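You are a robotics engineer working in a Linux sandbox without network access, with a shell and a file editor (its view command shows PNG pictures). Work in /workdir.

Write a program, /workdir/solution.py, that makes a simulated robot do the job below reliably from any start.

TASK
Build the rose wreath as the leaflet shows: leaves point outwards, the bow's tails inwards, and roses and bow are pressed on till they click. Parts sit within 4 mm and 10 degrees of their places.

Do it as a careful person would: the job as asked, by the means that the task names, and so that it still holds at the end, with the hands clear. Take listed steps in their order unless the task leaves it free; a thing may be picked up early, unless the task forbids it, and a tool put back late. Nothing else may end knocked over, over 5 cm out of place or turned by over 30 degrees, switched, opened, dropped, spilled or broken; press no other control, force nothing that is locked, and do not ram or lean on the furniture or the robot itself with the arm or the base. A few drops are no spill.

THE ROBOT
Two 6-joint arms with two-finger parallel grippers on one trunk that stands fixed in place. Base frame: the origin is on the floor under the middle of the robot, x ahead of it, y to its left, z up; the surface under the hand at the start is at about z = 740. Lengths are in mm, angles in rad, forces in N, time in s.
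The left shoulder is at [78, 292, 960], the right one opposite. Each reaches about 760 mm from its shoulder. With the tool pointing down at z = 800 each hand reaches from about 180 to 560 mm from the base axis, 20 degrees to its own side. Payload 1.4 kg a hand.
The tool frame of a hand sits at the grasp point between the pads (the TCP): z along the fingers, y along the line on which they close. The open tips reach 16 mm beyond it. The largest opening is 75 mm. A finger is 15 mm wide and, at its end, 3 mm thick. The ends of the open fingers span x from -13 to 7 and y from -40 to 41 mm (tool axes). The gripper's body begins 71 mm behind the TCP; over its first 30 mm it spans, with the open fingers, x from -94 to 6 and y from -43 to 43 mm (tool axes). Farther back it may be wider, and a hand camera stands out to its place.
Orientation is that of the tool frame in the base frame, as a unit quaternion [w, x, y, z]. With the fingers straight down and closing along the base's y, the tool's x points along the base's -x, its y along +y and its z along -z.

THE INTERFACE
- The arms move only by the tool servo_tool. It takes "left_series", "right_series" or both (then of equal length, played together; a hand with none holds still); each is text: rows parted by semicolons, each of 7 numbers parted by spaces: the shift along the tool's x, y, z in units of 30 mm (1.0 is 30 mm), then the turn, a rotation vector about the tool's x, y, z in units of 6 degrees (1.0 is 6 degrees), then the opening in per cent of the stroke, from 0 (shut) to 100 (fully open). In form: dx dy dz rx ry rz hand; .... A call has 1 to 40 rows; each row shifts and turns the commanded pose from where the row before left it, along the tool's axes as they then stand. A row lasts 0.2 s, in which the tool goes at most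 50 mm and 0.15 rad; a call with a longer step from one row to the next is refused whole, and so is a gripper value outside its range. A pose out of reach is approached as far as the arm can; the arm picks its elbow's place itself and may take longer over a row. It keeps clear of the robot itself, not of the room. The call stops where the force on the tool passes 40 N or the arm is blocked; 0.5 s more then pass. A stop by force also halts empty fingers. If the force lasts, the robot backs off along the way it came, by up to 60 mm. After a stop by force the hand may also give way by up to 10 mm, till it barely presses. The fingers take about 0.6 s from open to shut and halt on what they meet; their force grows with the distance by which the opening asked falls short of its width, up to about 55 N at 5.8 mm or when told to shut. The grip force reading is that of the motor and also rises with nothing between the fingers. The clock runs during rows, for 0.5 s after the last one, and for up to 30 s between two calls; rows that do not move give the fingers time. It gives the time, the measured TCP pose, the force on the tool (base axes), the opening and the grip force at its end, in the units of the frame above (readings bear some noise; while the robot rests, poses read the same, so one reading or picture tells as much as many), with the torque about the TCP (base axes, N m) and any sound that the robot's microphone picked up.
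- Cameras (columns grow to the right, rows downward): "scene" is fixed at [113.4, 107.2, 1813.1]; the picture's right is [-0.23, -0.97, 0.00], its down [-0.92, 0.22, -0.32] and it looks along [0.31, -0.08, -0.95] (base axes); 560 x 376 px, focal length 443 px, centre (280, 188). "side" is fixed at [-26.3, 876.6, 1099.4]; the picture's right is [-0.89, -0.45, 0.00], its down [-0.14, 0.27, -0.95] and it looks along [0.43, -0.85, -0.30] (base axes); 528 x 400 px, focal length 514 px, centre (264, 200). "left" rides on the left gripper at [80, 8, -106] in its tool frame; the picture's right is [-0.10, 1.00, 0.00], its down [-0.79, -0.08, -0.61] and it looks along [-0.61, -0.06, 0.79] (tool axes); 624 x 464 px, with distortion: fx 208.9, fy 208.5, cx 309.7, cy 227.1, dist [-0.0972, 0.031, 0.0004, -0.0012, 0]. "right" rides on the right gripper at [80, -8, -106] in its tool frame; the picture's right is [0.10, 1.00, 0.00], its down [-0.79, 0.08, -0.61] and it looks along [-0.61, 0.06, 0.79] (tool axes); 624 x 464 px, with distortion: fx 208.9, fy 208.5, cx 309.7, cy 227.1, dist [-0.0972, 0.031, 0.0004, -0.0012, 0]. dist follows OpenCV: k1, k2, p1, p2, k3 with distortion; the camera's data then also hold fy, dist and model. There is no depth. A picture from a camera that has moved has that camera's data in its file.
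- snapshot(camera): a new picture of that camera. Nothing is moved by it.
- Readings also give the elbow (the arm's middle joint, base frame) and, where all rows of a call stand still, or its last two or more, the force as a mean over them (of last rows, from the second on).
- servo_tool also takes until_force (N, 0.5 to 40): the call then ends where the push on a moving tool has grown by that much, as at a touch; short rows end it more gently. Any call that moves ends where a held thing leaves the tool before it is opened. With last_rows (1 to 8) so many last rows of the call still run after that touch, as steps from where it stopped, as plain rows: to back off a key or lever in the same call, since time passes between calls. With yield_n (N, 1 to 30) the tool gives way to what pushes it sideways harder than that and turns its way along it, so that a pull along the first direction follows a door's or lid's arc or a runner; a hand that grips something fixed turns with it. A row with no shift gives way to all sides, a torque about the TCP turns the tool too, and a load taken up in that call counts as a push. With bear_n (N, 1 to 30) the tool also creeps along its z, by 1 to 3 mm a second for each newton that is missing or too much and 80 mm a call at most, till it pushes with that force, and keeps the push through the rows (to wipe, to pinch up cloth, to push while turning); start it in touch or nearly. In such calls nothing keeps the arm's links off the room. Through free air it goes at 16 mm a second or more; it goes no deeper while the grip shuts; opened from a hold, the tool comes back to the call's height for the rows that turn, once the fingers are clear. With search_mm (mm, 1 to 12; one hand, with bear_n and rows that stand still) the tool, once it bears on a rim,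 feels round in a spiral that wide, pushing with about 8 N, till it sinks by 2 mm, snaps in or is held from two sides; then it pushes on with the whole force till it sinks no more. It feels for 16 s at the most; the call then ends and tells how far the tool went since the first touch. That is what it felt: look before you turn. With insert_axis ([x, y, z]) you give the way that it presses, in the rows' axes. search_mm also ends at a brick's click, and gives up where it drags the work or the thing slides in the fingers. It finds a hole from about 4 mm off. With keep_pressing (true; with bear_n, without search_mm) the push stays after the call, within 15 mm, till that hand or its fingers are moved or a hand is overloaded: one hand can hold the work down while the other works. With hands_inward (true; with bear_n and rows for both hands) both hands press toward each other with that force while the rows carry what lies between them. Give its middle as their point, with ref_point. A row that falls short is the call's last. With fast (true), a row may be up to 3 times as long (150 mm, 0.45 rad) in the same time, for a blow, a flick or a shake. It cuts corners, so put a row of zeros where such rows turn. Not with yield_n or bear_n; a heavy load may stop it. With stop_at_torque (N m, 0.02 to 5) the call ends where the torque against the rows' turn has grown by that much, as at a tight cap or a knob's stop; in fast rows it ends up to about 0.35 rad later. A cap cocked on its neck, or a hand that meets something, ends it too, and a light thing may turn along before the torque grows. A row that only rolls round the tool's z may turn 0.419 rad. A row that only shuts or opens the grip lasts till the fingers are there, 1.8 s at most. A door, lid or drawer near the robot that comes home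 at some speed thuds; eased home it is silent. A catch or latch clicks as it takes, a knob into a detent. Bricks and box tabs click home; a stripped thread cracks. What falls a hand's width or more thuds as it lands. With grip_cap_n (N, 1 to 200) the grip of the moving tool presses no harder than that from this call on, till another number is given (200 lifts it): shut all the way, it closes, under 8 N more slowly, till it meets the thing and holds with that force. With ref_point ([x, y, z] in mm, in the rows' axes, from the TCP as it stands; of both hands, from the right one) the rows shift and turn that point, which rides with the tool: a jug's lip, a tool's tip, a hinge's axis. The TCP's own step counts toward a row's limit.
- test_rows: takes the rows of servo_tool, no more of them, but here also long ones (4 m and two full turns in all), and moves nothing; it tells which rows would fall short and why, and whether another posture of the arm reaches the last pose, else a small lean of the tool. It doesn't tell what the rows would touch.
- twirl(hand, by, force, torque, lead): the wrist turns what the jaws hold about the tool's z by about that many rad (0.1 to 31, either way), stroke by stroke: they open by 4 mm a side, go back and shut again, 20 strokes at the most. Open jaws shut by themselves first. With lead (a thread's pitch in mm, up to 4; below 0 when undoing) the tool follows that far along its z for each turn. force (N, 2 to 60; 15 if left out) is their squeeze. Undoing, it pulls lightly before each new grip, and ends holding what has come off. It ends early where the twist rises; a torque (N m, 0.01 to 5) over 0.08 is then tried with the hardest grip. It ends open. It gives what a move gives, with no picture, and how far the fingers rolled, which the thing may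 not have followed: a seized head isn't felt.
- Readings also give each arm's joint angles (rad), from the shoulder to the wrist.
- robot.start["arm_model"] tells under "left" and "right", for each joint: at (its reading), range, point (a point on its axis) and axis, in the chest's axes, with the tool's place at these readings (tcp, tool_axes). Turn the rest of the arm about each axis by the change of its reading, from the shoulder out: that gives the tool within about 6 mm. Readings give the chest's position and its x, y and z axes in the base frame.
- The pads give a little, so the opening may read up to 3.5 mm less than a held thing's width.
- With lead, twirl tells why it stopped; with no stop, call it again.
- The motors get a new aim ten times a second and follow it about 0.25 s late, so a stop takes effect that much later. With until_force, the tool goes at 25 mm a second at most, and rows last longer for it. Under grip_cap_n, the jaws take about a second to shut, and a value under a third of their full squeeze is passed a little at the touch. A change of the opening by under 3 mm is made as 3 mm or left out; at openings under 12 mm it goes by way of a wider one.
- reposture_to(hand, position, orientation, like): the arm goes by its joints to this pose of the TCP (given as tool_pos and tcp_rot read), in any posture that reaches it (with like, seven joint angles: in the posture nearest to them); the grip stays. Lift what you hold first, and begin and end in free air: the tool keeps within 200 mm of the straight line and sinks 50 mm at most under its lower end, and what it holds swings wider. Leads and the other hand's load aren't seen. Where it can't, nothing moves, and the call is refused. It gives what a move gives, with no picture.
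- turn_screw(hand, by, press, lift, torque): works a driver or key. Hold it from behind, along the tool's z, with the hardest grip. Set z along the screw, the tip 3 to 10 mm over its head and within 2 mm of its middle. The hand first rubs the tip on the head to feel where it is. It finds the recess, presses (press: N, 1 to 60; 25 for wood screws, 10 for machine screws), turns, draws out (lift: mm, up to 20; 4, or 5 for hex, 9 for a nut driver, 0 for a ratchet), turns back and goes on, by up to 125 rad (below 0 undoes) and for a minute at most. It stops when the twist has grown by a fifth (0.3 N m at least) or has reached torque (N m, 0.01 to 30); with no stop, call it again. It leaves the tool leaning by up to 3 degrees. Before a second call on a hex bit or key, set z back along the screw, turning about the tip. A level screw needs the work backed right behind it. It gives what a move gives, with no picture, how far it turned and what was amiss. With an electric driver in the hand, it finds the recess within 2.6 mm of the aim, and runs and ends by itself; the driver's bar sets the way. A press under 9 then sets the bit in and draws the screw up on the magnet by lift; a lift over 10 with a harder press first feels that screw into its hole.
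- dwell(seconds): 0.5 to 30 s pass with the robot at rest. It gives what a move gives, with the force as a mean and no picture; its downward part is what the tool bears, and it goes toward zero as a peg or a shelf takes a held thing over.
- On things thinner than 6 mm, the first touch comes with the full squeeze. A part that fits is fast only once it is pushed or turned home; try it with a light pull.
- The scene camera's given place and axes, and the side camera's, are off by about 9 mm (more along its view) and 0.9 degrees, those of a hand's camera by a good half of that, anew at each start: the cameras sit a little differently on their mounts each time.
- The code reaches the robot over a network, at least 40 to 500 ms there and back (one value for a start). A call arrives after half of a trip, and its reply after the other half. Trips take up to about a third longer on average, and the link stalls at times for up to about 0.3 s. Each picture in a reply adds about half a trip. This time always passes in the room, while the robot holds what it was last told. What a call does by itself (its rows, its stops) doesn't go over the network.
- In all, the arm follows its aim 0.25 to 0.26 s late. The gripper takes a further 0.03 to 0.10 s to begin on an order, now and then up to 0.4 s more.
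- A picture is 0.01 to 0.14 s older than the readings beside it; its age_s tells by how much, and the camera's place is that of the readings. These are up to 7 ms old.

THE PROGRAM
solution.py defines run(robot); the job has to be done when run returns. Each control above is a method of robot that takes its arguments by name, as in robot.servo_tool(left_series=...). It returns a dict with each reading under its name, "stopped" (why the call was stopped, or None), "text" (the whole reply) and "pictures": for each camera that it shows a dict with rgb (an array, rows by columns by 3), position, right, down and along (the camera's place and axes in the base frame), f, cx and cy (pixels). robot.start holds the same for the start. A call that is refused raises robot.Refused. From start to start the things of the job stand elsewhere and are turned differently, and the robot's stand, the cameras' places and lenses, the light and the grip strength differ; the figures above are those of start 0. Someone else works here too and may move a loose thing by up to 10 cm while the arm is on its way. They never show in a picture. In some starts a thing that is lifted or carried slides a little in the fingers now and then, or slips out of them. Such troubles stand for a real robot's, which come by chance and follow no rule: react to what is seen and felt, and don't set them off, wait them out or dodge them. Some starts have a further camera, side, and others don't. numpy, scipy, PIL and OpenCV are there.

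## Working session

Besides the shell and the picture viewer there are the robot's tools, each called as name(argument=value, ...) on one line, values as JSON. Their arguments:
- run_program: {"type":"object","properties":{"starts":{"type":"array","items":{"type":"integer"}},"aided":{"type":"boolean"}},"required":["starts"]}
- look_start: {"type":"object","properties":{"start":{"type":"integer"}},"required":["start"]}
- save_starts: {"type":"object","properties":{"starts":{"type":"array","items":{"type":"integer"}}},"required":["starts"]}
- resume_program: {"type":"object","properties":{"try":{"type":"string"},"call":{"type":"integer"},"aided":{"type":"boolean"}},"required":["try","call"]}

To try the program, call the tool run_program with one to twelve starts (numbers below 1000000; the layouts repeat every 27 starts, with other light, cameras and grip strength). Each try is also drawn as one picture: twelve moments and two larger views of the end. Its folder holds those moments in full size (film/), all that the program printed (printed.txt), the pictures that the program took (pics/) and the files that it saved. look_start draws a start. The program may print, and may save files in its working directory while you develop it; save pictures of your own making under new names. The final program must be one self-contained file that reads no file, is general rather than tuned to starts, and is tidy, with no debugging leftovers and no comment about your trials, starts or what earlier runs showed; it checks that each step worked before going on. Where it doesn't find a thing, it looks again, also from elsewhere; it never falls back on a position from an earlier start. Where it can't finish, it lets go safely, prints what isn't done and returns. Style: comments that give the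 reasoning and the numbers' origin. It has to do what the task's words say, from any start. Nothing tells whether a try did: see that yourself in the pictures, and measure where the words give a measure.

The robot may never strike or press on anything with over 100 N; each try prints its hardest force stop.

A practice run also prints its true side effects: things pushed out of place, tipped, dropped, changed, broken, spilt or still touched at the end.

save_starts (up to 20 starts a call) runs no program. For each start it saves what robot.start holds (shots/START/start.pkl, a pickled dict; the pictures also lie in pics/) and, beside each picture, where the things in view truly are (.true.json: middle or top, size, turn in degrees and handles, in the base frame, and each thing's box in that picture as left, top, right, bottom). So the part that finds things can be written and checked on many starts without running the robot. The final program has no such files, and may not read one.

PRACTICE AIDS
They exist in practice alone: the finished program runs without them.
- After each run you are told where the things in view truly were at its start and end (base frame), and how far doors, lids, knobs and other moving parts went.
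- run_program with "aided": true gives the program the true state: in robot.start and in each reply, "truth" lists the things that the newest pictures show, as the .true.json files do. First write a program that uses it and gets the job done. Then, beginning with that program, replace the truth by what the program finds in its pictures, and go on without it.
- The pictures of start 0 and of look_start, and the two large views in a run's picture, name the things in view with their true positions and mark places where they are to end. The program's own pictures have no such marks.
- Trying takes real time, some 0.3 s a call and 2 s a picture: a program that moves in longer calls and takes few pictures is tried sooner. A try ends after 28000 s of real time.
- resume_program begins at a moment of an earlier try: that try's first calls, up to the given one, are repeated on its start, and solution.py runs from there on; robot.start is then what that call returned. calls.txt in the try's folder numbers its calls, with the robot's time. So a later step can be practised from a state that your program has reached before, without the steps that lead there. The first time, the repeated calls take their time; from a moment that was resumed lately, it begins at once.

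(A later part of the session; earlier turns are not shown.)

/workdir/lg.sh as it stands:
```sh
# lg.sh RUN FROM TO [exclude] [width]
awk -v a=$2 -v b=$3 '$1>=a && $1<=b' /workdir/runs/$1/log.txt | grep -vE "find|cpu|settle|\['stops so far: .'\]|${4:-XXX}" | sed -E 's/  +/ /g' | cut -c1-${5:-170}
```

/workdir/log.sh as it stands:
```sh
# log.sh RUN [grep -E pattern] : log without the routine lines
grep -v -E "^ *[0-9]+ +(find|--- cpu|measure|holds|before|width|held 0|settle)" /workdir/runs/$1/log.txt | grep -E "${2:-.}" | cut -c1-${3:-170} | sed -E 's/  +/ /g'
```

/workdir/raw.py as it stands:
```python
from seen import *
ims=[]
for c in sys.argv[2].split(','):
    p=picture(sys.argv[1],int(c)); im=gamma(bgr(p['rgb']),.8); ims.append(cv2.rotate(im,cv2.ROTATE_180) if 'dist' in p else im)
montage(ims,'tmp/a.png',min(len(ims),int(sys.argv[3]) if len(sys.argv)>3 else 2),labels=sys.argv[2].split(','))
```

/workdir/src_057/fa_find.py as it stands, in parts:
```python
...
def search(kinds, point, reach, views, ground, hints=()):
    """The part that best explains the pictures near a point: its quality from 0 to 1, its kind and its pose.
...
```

View /workdir/tmp/a.png

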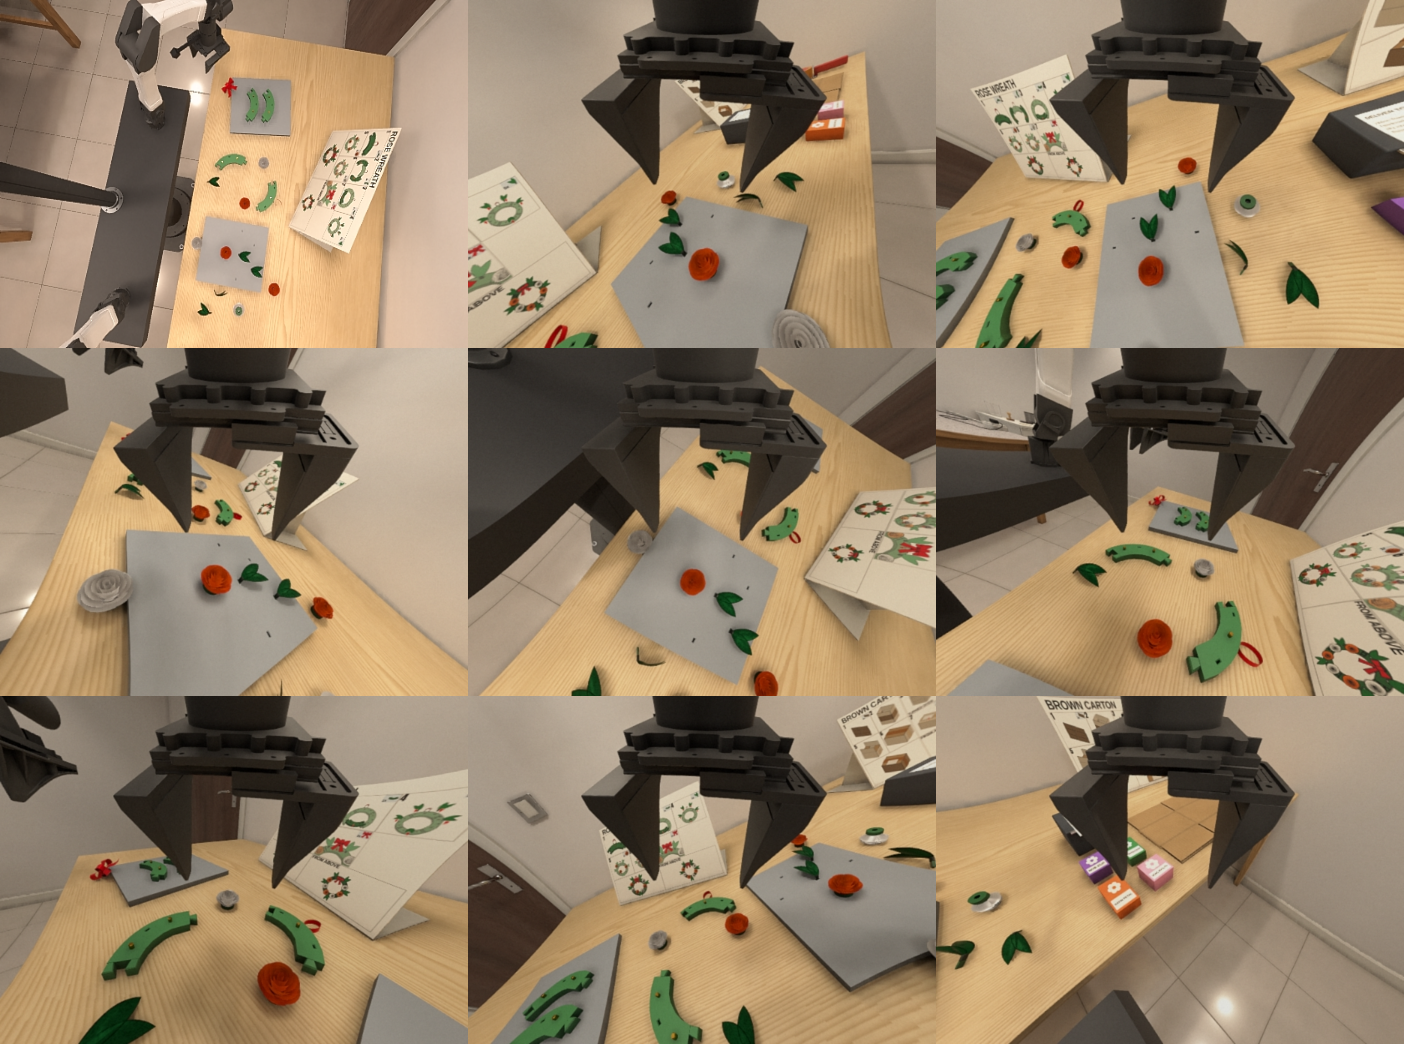

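```bash
cd /workdir && export OMP_NUM_THREADS=1; ./lg.sh 057_start42 656 780 "off anchor|cpu|measure" 170 | head -40; python3 seen.py 057_start42 420 619,675,684,690,729,730,735,741,746 3; sed -n '1,/^def table_top/p' src/fa_find.py | head -130
```

```text
 656 plan 7.8 left grip 0 cost 0.2 lean 41 room 0.30 at [ 226.2 -147.4 741.4]
 660 before [-0.3 1. -0.2] [51.] [133.] 0.11
 662 !! ["left hand out of reach, approached as far as the arm can: row 4 (row 4: the arm would meet the robot's body; short by 5.0 mm and 0.0 rad)"]
 663 !! ["left hand out of reach, approached as far as the arm can: row 1 (row 1: the arm would meet the robot's body; short by 5.0 mm and 0.0 rad)"]
 673 width 34.5 37.2 [ 0.1 0.9 -6.3] [-1.6 -0. 5.2]
 675 held 29 [ 0.4 0.3 -1.1 0.1 -1.3 0.5] [81.] [192.]
 675 BRING 4.8 seat None [ 454.7 -144.7 777.4] lean 42 room 0.22
 705 SETBACK the leaf is not where it was
 730 FETCH leaf [295.2 -99.2 776.7] tilt 105
 747 SETBACK the leaf is not where it was
 776 SETBACK no leaf is found
# ---------------------------------------------------------------- finding the parts

ARCS, ROSES = ("looped", "plain"), ("orange", "white")
NAMES = {"looped": "looped arc", "plain": "plain arc", "leaf": "leaf", "orange": "orange rose", "white": "white rose", "bow": "bow"}
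FOUND, SURE = 0.53, 0.63  # qualities of a find: the right part and pose get 0.55 to 0.9, anything else less
STOCK = {"looped": 1, "plain": 3, "bow": 1, "orange": 3, "white": 3, "leaf": 5}
# The tilts, in degrees about its x and y, in which a part stays on a flat top or (the leaf, upright) in a slot.
RESTS = {"looped": [(0, 0)], "plain": [(0, 0)], "bow": [(0, 0)], "leaf": [(0, 34), (0, 34), (0, 0), (61, 1), (-61, 1), (0, -167)],
         **dict.fromkeys(ROSES, [(0, 0), (0, 64), (0, 180)])}


def slotted(shape, T):
    """Only a slot keeps a leaf upright."""
    return (shape is SHAPES["leaf"]) & (T[..., 2, 2] > 0.98)


def resting(shape, R, places, ground):
    """Poses with these turns, their middles over these places, lowered onto the ground."""
    T = stack(R, at_height(places, 0)) @ pose(None, -shape.middle)
    rises = [(ground.under(world) - world[..., 2]).max(1) for world in (spread_out(some, shape.sparse) for some in batches(T, 500))]
    T[:, 2, 3] += np.where(slotted(shape, T), ground.under(T[:, :3, 3]) - T[:, 2, 3], np.concatenate(rises))
    return T


def best_views(views, point, count):
    """The pictures that show a point largest, and from different sides."""
    views = [view for view in views if view.sees(point + circle(12, 0, 4))[1].all()]
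    offsets = np.array([view.T[:3, 3] - point for view in views]).reshape(-1, 3)
    worth, chosen = np.array([view.focal[0] for view in views]) / np.linalg.norm(offsets, axis=1), []
    for _ in range(min(count, len(views))):
        chosen.append(worth.argmax())
        worth *= ramp(np.linalg.norm(unit(offsets) - unit(offsets[chosen[-1]]), axis=1), -0.2, 0.7)
        worth[chosen] = 0
    return [views[i] for i in chosen]


def cover(shape, views, point, blur):
    """A function that rates many poses at once, in pictures blurred by so many mm.

    Half is for the shape lying on its colours, and half for their ending where it does, in twelve directions."""
    (corners, inward), ways, layers = shape.corners, circle(1, 0)[:, :2].astype(np.float32), []
    for view in views:
        scale = view.focal[0] / np.linalg.norm(view.T[:3, 3] - point)
        either = np.max([view.paint(name) for name in shape.spots], 0)
        # One piece of a thing may hide another, so any of its colours counts for something; hidden pixels tell nothing.
        images = [either] + [cv2.addWeighted(either, 0.6, view.paint(name), 0.4, 0) for name in shape.spots]
        images = [cv2.GaussianBlur(np.where(view.hidden, np.uint8(110), image), (0, 0), max(0.3, blur * scale)) for image in images]
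        layers.append((view, images, ways * ((1 + blur) * scale + 0.7)))

    def score(T):
        total = 0
        for view, (either, *images), steps in layers:
            local = inv(view.T) @ T
            total += sum(sample(image, view.pixels(spread_out(local, points))).sum(1) for image, points in zip(images, shape.spots.values())) / 70
            pixels = view.pixels(spread_out(local, corners)).astype(np.float32)
            last = (ways @ pixels.transpose(0, 2, 1)).argmax(2)
            ends = np.take_along_axis(pixels, last[..., None], 1)
            within = view.pixels((corners + (3 + blur) * inward)[last] @ local[:, :3, :3].transpose(0, 2, 1) + local[:, None, :3, 3])
            total += (np.maximum(sample(either, ends - steps), sample(either, within)) - sample(either, ends + steps)).mean(1)
        return total / (2 * 255 * len(views))

    return lambda T: np.concatenate([score(some) for some in batches(T, 800)])


def fitted(shape, T, views):
    """A guess fitted from a rough pose, with its quality: how well edges and colours bear it out, from 0 to 1."""
    guess = Guess(shape, T, loose(3, 3 / shape.size), views)
    fit([guess], (6, 4, 3, 2, 2), [loose(0.7, 0.002)] * len(views))
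    covers = [cover(shape, [view], guess.pivot, 0)(guess.T[None])[0] for view in guess.views]
    sights = unit(apply(inv(guess.T), np.array([view.T[:3, 3] for view in views])) - shape.middle)
    weights = (np.abs(sights @ shape.normals.T) @ shape.areas) ** 2  # a picture that shows a blade edge on tells little
    guess.quality = np.sqrt(max(weights @ covers / weights.sum(), 0) * (weights @ guess.met) / max(weights @ guess.shown, 10 * weights.mean()))
    return guess


def search(kinds, point, reach, views, ground, hints=()):
    """The part that best explains the pictures near a point: its quality from 0 to 1, its kind and its pose.

    Random poses are scored by the colours under them, the best are bred for a few rounds, and the last ones are fitted."""
    rng, shape, count = np.random.default_rng(1), SHAPES[kinds[-1]], 6000
    tilts = at_height(rng.choice(RESTS[kinds[0]], count) * DEG, 0)
    leans = rng.normal(size=(count, 3)) * rng.choice([0, 0, 0.2, 0.3 if kinds[0] in ARCS else 0.8], (count, 1))
    R = Rotation.from_rotvec(np.outer(rng.uniform(0, 2 * np.pi, count), UP)) * Rotation.from_rotvec(leans) * Rotation.from_rotvec(tilts)
    T = resting(shape, R.as_matrix(), point[:2] + rng.uniform(-reach, reach, (count, 2)), ground)
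    keys = np.array([[0, 0, 0], [0, 0, 30]]) if kinds[0] in ROSES else thin(shape.sparse, 30)
    for step, kept in ((3.5, 40), (2.8, 28), (2.2, 20), (1.7, 14), (1.3, 10), (1, 8), (0, 6)):
        scores = cover(shape, views, point, 0.7 * step)(T)
        lowered = resting(shape, T[:, :3, :3], spread_out(T, shape.middle[None])[:, 0, :2], ground)
        scores -= np.minimum(0.008 * np.abs(T - lowered)[:, 2, 3], 0.04 if kinds[0] == "leaf" else 0.2)
        places, tilts, best = spread_out(T, keys), tilt_of(T), []
        for _ in range(kept):
            best.append(scores.argmax())
            # The survivors are to differ from each other, in their tilts too.
            scores -= np.linalg.norm(places - places[best[-1]], axis=2).mean(1) < 9
            scores -= (np.abs(tilts - tilts[best[-1]]) < 0.5) * (0.2 if kinds[0] in ROSES else 0.02)
        T = T[best]
        if step:
            moves = rng.normal(size=(kept, 50, 6)) * step * np.r_[1, 1, 0.7, np.array([0.8, 0.8, 1.2]) / shape.size]
            moves[:, 0] = 0
            middles = spread_out(T, shape.middle[None])
            R = Rotation.from_rotvec(moves[..., 3:].reshape(-1, 3)).as_matrix().reshape(kept, -1, 3, 3) @ T[:, None, :3, :3]
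            T = stack(R, middles + moves[..., :3]).reshape(-1, 4, 4) @ pose(None, -shape.middle)
            if kinds[0] in ARCS:  # an arc may also slide along its ring
                T = T @ stack(Rotation.from_rotvec(np.outer(rng.permutation(moves[..., 0].ravel()) / 35 * moves.any(2).ravel(), UP)).as_matrix(), 0 * UP)
    scores, found = cover(shape, views, point, 0)(T), {}
    for kind in kinds:
        guesses = [fitted(SHAPES[kind], start, views[:4]) for start in [*T[scores > scores.max() - (0.08 if kind in ARCS else 0.25)], *hints]]
        guesses.append(fitted(SHAPES[kind], max(guesses, key=lambda guess: guess.quality).T, views[:4]))
        found[kind] = max(guesses, key=lambda guess: guess.quality)
        search.last = [(round(float(g.quality), 2), kind[0], round(np.nan_to_num(tilt_of(g.T)) / DEG)) for g in guesses]  #DEV
    # Two kinds of arc differ only in pegs, slots and loop: the right one has more of its outline on edges.
    kind = max(found, key=lambda kind: found[kind].met.sum())
    sideways = kind == "leaf" and abs(found[kind].T[2, 1]) > 0.7  # from above, such a leaf is little more than a line
    return max(guess.quality for guess in found.values()) + 0.1 * sideways, kind, found[kind].T


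class Colours:
    """For each spot of the table, how well the pictures agree that something of each colour lies on it."""

    def __init__(self, views, ground):
        self.spots = grid(np.arange(130, 860, 5), np.arange(-700, 760, 5)).reshape(146, -1, 2)
        level = ground.under(self.spots)
        points = np.array([np.dstack([self.spots, np.minimum(level, BOARD_TOP) + height]) for height in (7, 14, 21)])
        totals, weights = np.zeros(points.shape[:3] + (len(PAINTS),)), np.full(points.shape[:3], 0.15)
        for view in views:
            pixels, seen = view.sees(points)
            rays = points - view.T[:3, 3]
            seen &= ground.table[ground.cells(points + rays * (TABLE - 15 - points[..., 2:]) / rays[..., 2:])]  # the floor's colours mislead
            weight = seen * view.focal[0] / np.linalg.norm(rays, axis=3)
            totals += weight[..., None] * sample(np.dstack([view.paint(name) for name in PAINTS]), pixels) / 255
```

View /workdir/tmp/seen.png

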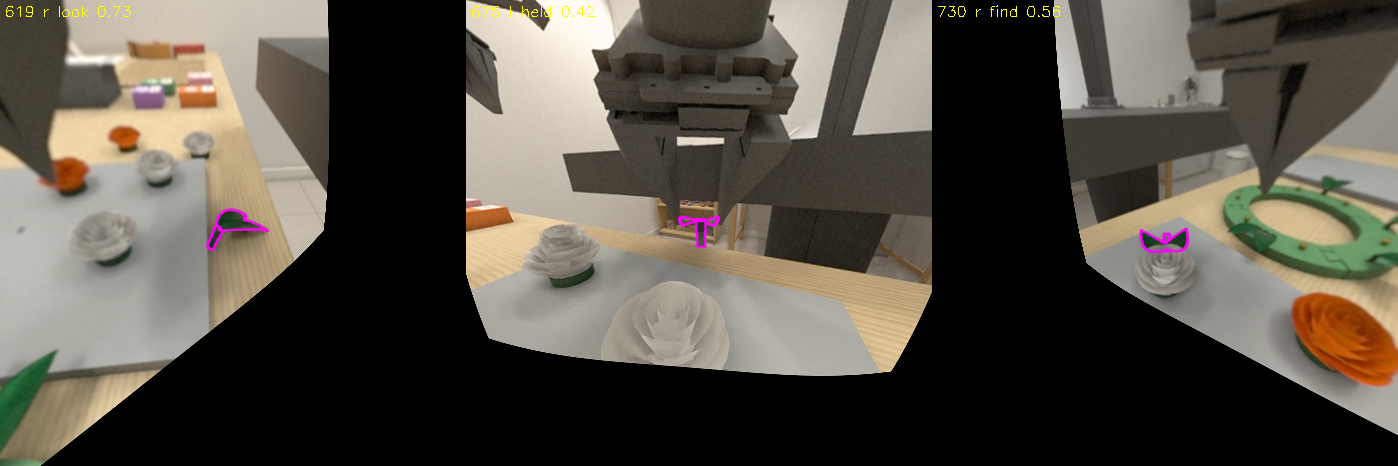

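```bash
cd /workdir && export OMP_NUM_THREADS=1; python3 - <<'E'
import re,glob,numpy as np
for f in sorted(glob.glob('/workdir/runs/05[67]_start*/log.txt')):
    L=open(f).read().split('\n')
    for i,l in enumerate(L):
        if ' width ' in l:
            v=[float(x) for x in re.findall(r'-?\d+\.?\d*',l)]
            if np.linalg.norm(v[3:6])>2.8: print(f.split('/')[-2],l.split('] [')[0].strip(),'|',next((x.strip()[:70] for x in L[i+1:] if re.search('SETB|BRING',x)),''))
E
grep -c " width " runs/05[67]_start*/log.txt | awk -F: '{s+=$2} END{print s}'; n=$(grep -m1 "not where" runs/057_start48/log.txt | awk '{print $1}');  ./lg.sh 057_start48 $((n-45)) $((n+190)) "off anchor|cpu|measure" 190 | head -50
```

```text
056_start10 721     width 3.2 3.0 [-0.7  0.6 -2.7 | 723   BRING 7.6 seat None [ 560.4 -118.3  772.9] lean 57 room 0.43
056_start10 754     width 3.2 3.0 [-2.   2.3 -0.2 | 756   BRING 7.6 seat None [ 561.4 -119.2  773.5] lean 58 room 0.53
056_start10 782     width 3.2 3.0 [ 1.2  3.8 -0.4 | 784   BRING 7.6 seat None [ 559.8 -118.2  772.8] lean 58 room 0.53
056_start10 814     width 2.9 3.0 [-4.2  2.6 -0.7 | 816   BRING 7.6 seat None [ 562.  -118.8  773.1] lean 57 room 0.42
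056_start12 118     width 33.5 34.6 [0.3 2.1 2.1 | 120   BRING 1.4 seat (0, 0) [ 377.7 -112.9  757.3] lean 45 room 0.47
056_start12 895     width 41.3 44 [-2.4 -0.5  1.5 | 897   BRING 0.3 seat (2, 0) [525.2 -70.3 778.1] lean 23 room 0.26
056_start12 1083     width 25.2 26 [-5.9 -0.8 -0.4 | 1085   BRING 18.1 seat None [ 466.  -280.3  778.3] lean 43 room 0.24
056_start12 1115     width 41.1 44 [-0.4 -2.  -2.2 | 1117   BRING 6.2 seat None [ 467.8 -259.5  790.6] lean 49 room 0.64
056_start13 71     width 60.1 62.6 [ 1.7 -3.6 -1.5 | 73   BRING 4.4 seat None [ 482.1 -285.6  782.8] lean 17 room 0.37
056_start14 845     width 41.8 44 [-1.9 -4.4  0.4 | 847   BRING 17.7 seat None [ 473.7 -215.7  783.6] lean 46 room 0.50
056_start19 500     width 38.8 37.2 [1.6 0.8 2.2 | 502   BRING 6.0 seat None [308.3 183.4 756. ] lean 49 room 0.61
056_start19 755     width 25.2 26 [ 3.4 -0.4 -0.7 | 757   BRING 17.9 seat None [548.   30.5 765.6] lean 51 room 0.21
056_start2 681     width 36.2 37.2 [-3.5 -1.1 -0.7 | 683   BRING 0.2 seat (2, -1) [270.7  31.7 783.3] lean 6 room 0.47
056_start2 915     width 41.6 44 [-2.7  2.3 -0.1 | 917   BRING 0.1 seat (3, 0) [416.7 -42.5 778.8] lean 22 room 0.60
056_start21 372     width 2.8 3.0 [-2.8 -0.5  0.6 | 374   BRING 7.7 seat None [564.8 184.1 771.6] lean 45 room 0.07
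056_start21 820     width 3.1 3.0 [-2.2  1.8  0.3 | 822   BRING 7.4 seat None [566.3 152.4 773.1] lean 57 room 0.35
056_start21 998     width 1.4 3.0 [ 4.3  2.  -2.2 | 1000   BRING 18.1 seat None [375.8 -64.5 776.3] lean 54 room 0.71
056_start21 1027     width 2.8 3.0 [-4.9 -3.5 -2.4 | 1029   BRING 7.7 seat None [483.4 417.4 787.2] lean 43 room 0.31
056_start21 1052     width 3.1 3.0 [ 0.5  3.4 -1.1 | 1054   BRING 7.2 seat None [565.5 162.2 768.2] lean 47 room 0.32
056_start21 1073     width 3.1 3.0 [-3.8  1.8 -0.4 | 1075   BRING 7.4 seat None [567.3 151.6 772.9] lean 57 room 0.35
056_start4 71     width 36.6 37.2 [-1.1  0.9  2.9 | 73   BRING 5.5 seat None [ 457.9 -366.6  771.6] lean 16 room 0.39
056_start4 635     width 2.4 37.2 [  1.2 -17.9 -22. | 637 SETBACK the leaf was not gripped well
056_start4 1001     width 1.2 3.0 [-17.4  -0.8  -3. | 1003   BRING 18.9 seat None [438.5 222.4 775.5] lean 45 room 0.53
056_start4 1308     width 6.0 6.9 [-2.8  0.4  0.5 | 1310   BRING 5.8 seat None [437.8 227.7 773.1] lean 45 room 0.58
056_start5 178     width 34.0 34.6 [-2.5 -3.1 -0.1 | 180   BRING 0.4 seat (1, 0) [289.1  44.3 760.6] lean 37 room 0.69
056_start6 451     width 2.6 3.0 [-5.1 -0.8 -1.7 | 453   BRING 7.7 seat None [565.6 181.9 771.5] lean 46 room 0.10
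056_start8 705     width 41.8 44 [ 0.9  3.4 -1.4 | 707   BRING 0.1 seat (3, 0) [341.   53.1 779.2] lean 13 room 0.43
056_start8 851     width 25.2 26 [ 4.1  2.8 -1.3 | 853   BRING 17.3 seat None [384.2 169.9 779. ] lean 49 room 0.48
057_start27 515     width 36.4 37.2 [ 2.1  3.6 -3.8 | 517   BRING 0.2 seat (1, -1) [382.4 190.9 779.9] lean 7 room 0.65
057_start28 185     width 33.2 34.6 [-3.2  1.8 -1.9 | 187   BRING 0.4 seat (1, 0) [354.1  98.6 763.6] lean 39 room 0.82
057_start28 636     width 0.0 37.2 [ 2.2 -6.1 -2.4 | 638 SETBACK the leaf was not gripped well
057_start30 103     width 36.1 37.2 [-3.1 -3.3 -2.5 | 105   BRING 4.2 seat None [ 498.2 -146.9  762.6] lean 5 room 0.38
057_start30 183     width 33.4 34.6 [-0.7  3.  -2.4 | 185   BRING 0.0 seat (1, 0) [296.2  44.8 762.4] lean 1 room 0.66
057_start31 101     width 41.8 44 [-0.2 -1.9  2.1 | 103   BRING 4.1 seat None [ 455.6 -370.5  778.4] lean 2 room 0.55
057_start31 500     width 2.6 3.0 [-0.4 -3.6  0.2 | 502   BRING 7.0 seat None [419.7 -60.  766.3] lean 55 room 0.73
057_start31 688     width 0.0 37.2 [-0.2 -1.3 -5.4 | 690 SETBACK the leaf was not gripped well
057_start31 878     width 25.1 26 [-7.1  1.5 -0.1 | 880   BRING 19.9 seat None [ 564.1 -341.   781. ] lean 45 room 0.40
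057_start31 904     width 42.1 44 [-2.2  2.  -1.6 | 906   BRING 6.7 seat None [634.  -59.9 772.1] lean 41 room 0.12
057_start36 324     width 36.2 37.2 [-2.6 -1.2 -2. | 326   BRING 0.2 seat (3, 1) [349.8 -73.  782.5] lean 6 room 0.55
057_start42 637     width 0.0 37.2 [-4.4  5.2 -8.7 | 639 SETBACK the leaf was not gripped well
057_start42 673     width 34.5 37.2 [ 0.1  0.9 -6.3 | 675   BRING 4.8 seat None [ 454.7 -144.7  777.4] lean 42 room 0.22
057_start43 831     width 1.5 37.2 [-26.5   6.    1.4 | 833 SETBACK the leaf was not gripped well
057_start44 435     width 36.2 37.2 [7.9 2.7 8.7 | 457 SETBACK the leaf was not gripped well
057_start44 470     width 36.2 37.2 [-2.2  1.3 -1.6 | 472   BRING 4.3 seat None [464.9 -66.6 777.1] lean 3 room 0.35
057_start44 552     width 35.9 37.2 [ 0.6  1.6 -3.1 | 554   BRING 0.5 seat (0, -1) [444.5 174.6 781.4] lean 31 room 0.64
057_start48 771     width 3.1 3.0 [-1.5  2.4 -2.7 | 773   BRING 16.6 seat None [404.5 -79.3 786.3] lean 24 room 0.46
057_start48 937     width 41.7 44 [-0.1 -3.3  4.5 | 939   BRING 1.0 seat (2, 0) [307.4 135.1 776.2] lean 58 room 0.75
057_start48 986     width 24.9 26 [ 2.9  0.8 -1.5 | 988   BRING 18.3 seat None [484.1 -69.5 781. ] lean 54 room 0.77
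551
 377 plan 8.8 right grip 4 cost 2.0 lean 40 room 0.70 at [ 538.2 -265.4 749.3]
 380 before [ 0.3 -1.2 -0.1] [78.] [219.] 0.22
 391 width 2.8 3.0 [ 0.2 -0.6 -0.1] [-1.4 -0. 0.2]
 393 held 10 [ 0.3 2.6 0.3 5.8 3.7 -3.6] [89.] [173.]
 393 BRING 7.9 seat None [562. 187.2 764.7] lean 58 room 0.17
 406 FETCH leaf [579.8 185.5 753.3] tilt 37
 418 SETBACK the leaf is not where it was
 418 FETCH leaf [ 521.4 -129.9 758.5] tilt 2
 423 plan 5.2 right grip 0 cost 0.1 lean 28 room 0.52 at [ 521.7 -133. 757.1]
 426 before [-0.4 3.6 0.6] [159.] [202.] 0.91
 434 width 36.4 37.2 [ 1.2 -0.3 0.5] [-1.1 0. -0.7]
 437 drawn out (np.float64(0.9829452364563973), np.float64(0.8608279733877774))
 439 held 0 [ 1.1 0.3 1.2 1. -1.3 0. ] [171.] [192.]
 439 BRING 5.7 seat None [381.9 107.3 758. ] lean 5 room 0.22
 447 FETCH leaf [377. 110.2 740.5] tilt 34
 453 plan 0.7 left grip 0 cost 0.2 lean 10 room 0.41 at [376. 109.3 740.1]
 455 before [-1.4 0.4 0.5] [193.] [217.] 0.90
 459 width 36.1 37.2 [-0.1 -1. -0.5] [-0.1 0. 0.4]
 461 held 0 [-0.3 -0.7 0.2 -0. 0.1 1.8] [170.] [197.]
 461 BRING 0.4 seat (0, -1) [471.7 164.1 781.2] lean 23 room 0.57
 465 witness 1.2 0.0 265.0 [ 0.5 -0.7 0.5] own [-0.8 -0.1 0.5]
 473 over 0.3 3.7
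 474 sink 3.3 lead 27 [-2.4 1. 1.8]
 475 sink 4.9 lead 36 [-1. 0.6 2.8]
 476 sink 5.3 lead 40 [-2.2 1.4 4.1]
 476 leaf over [1.5 2.1] [ 1.3 2.2 -2.2]
 479 leaf [-0.45, -0.45, -1.8] [ 1.9 2. -4.1]
 482 leaf [-0.2, -0.2, -2] [ 0.2 0.7 -9.9]
 486 holds leaf 0 [-0. -0.1 0.8] [ 0.8 2.7 -0. ]
 486 FETCH leaf [572.1 58.7 741.3] tilt 34
 491 plan 3.0 left grip 0 cost 2.3 lean 41 room 0.16 at [572. 59.5 742. ]
 494 before [-0.7 -1.5 -0.6] [157.] [179.] 0.83
 501 width 36.4 37.2 [-0.5 0.6 -0. ] [ 0.5 -0. 0.1]
 503 held 0 [ 0. 0.1 0.2 -2.1 -0.3 2.8] [107.] [158.]
 503 BRING 0.1 seat (1, -1) [377.2 228.2 782.2] lean 8 room 0.67
 507 witness 1.5 0.0 320.0 [ 0.1 -0.9 0.5] own [-0.1 0.3 0.9]
 522 over 0.4 3.0
 523 sink 4.1 lead 30 [-2.6 1.3 1.7]
 524 sink 4.4 lead 36 [-1.5 1.4 2.9]
 524 leaf over [1.5 2.1] [ 1.7 1.2 -1.9]
 527 leaf [-0.45, -0.45, -1.8] [ 2.2 1.2 -2. ]
 530 leaf [-0.45, -0.8, -1.8] [ 2.6 0.3 -2.3]
 533 leaf [-0.45, -1.2, -1.8] [ 3.1 -1.3 -4.2]
 536 leaf [-0.2, -0.2, -2] [ 1.7 -2.4 -9.5]
 540 holds leaf 1 [0.4 1. 0.5] [-0.9 3. -0.1]
 540 FETCH leaf [397.1 -81.1 755.9] tilt 34
 545 plan 0.6 left grip 0 cost 0.1 lean 3 room 0.24 at [397.9 -80.6 755.3]
 549 before [-0.2 -0.8 0.3] [184.] [215.] 0.94
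 556 width 36.4 37.2 [ 0.9 0.4 -0.6] [-0.9 -0. 0.7]
 558 held 0 [ 0.6 0.8 0.5 -0.5 0.2 0.5] [142.] [193.]
```

```bash
cd /workdir && export OMP_NUM_THREADS=1; python3 - <<'E'
import re,glob,numpy as np
for f in sorted(glob.glob('/workdir/runs/05[67]_start*/log.txt')):
    L=open(f).read().split('\n')
    for i,l in enumerate(L):
        if ' width ' in l:
            v=[float(x) for x in re.findall(r'-?\d+\.?\d*',l)]
            if np.linalg.norm(v[6:9])>2.5 or np.linalg.norm(v[3:6])>8: print(f.split('/')[-2],l.strip(),'|',next((x.strip()[:60] for x in L[i+1:] if re.search('SETB|BRING',x)),''))
E
./log.sh 057_start48 "FETCH|SETBACK|find|BRING" 200 | awk '$1>400 && $1<790' | cut -c1-170 | head -50; python3 seen.py 057_start48 420 412,417,418 3; python3 raw.py 2>&1 | head -3
```

```text
056_start12 1115     width 41.1 44 [-0.4 -2.  -2.2] [1.4 0.  3.8] | 1117   BRING 6.2 seat None [ 467.8 -259.5  790.6] lean 49 ro
056_start4 71     width 36.6 37.2 [-1.1  0.9  2.9] [ 1.1 -0.  -3. ] | 73   BRING 5.5 seat None [ 457.9 -366.6  771.6] lean 16 room
056_start4 635     width 2.4 37.2 [  1.2 -17.9 -22. ] [ 0.3  0.  -0.7] | 637 SETBACK the leaf was not gripped well
056_start4 1001     width 1.2 3.0 [-17.4  -0.8  -3. ] [ 4.4 -0.   0.2] | 1003   BRING 18.9 seat None [438.5 222.4 775.5] lean 45 room
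056_start6 451     width 2.6 3.0 [-5.1 -0.8 -1.7] [5.3 0.  1.5] | 453   BRING 7.7 seat None [565.6 181.9 771.5] lean 46 room 0
057_start27 515     width 36.4 37.2 [ 2.1  3.6 -3.8] [-1.9 -0.   3.9] | 517   BRING 0.2 seat (1, -1) [382.4 190.9 779.9] lean 7 room
057_start28 185     width 33.2 34.6 [-3.2  1.8 -1.9] [ 3.1 -0.   2. ] | 187   BRING 0.4 seat (1, 0) [354.1  98.6 763.6] lean 39 room
057_start30 103     width 36.1 37.2 [-3.1 -3.3 -2.5] [2.9 0.  2.2] | 105   BRING 4.2 seat None [ 498.2 -146.9  762.6] lean 5 room
057_start42 637     width 0.0 37.2 [-4.4  5.2 -8.7] [-1.4 -0.   3.1] | 639 SETBACK the leaf was not gripped well
057_start42 673     width 34.5 37.2 [ 0.1  0.9 -6.3] [-1.6 -0.   5.2] | 675   BRING 4.8 seat None [ 454.7 -144.7  777.4] lean 42 roo
057_start43 595     width 36.6 37.2 [ 2.6 -0.6  0.6] [-3.2  0.  -0.9] | 597   BRING 0.1 seat (1, 1) [341.7 145.6 781.6] lean 19 room
057_start43 831     width 1.5 37.2 [-26.5   6.    1.4] [-0.3 -0.   0. ] | 833 SETBACK the leaf was not gripped well
057_start44 435     width 36.2 37.2 [7.9 2.7 8.7] [-8.6 -0.  -7.9] | 457 SETBACK the leaf was not gripped well
057_start48 937     width 41.7 44 [-0.1 -3.3  4.5] [ 0.4  0.  -4.1] | 939   BRING 1.0 seat (2, 0) [307.4 135.1 776.2] lean 58 room
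 406 FETCH leaf [579.8 185.5 753.3] tilt 37
 418 SETBACK the leaf is not where it was
 418 FETCH leaf [ 521.4 -129.9 758.5] tilt 2
 439 BRING 5.7 seat None [381.9 107.3 758. ] lean 5 room 0.22
 447 FETCH leaf [377. 110.2 740.5] tilt 34
 461 BRING 0.4 seat (0, -1) [471.7 164.1 781.2] lean 23 room 0.57
 486 FETCH leaf [572.1 58.7 741.3] tilt 34
 503 BRING 0.1 seat (1, -1) [377.2 228.2 782.2] lean 8 room 0.67
 540 FETCH leaf [397.1 -81.1 755.9] tilt 34
 558 BRING 0.5 seat (0, -1) [469.1 65.7 776.5] lean 30 room 0.61
 605 SETBACK no leaf is found
 626 SETBACK no leaf is found
 645 SETBACK no leaf is found
 666 SETBACK no leaf is found
 685 SETBACK no leaf is found
 717 FETCH leaf [578.1 181.4 751. ] tilt 64
 727 SETBACK the leaf may have been moved
 727 FETCH leaf [578.9 179.5 750.5] tilt 65
 753 FETCH leaf [568.2 165.5 751. ] tilt 65
 773 BRING 16.6 seat None [404.5 -79.3 786.3] lean 24 room 0.46
 782 FETCH leaf [396.2 -80.3 763.5] tilt 61
Traceback (most recent call last):
  File "/workdir/raw.py", line 3, in <module>
    for c in sys.argv[2].split(','):
```

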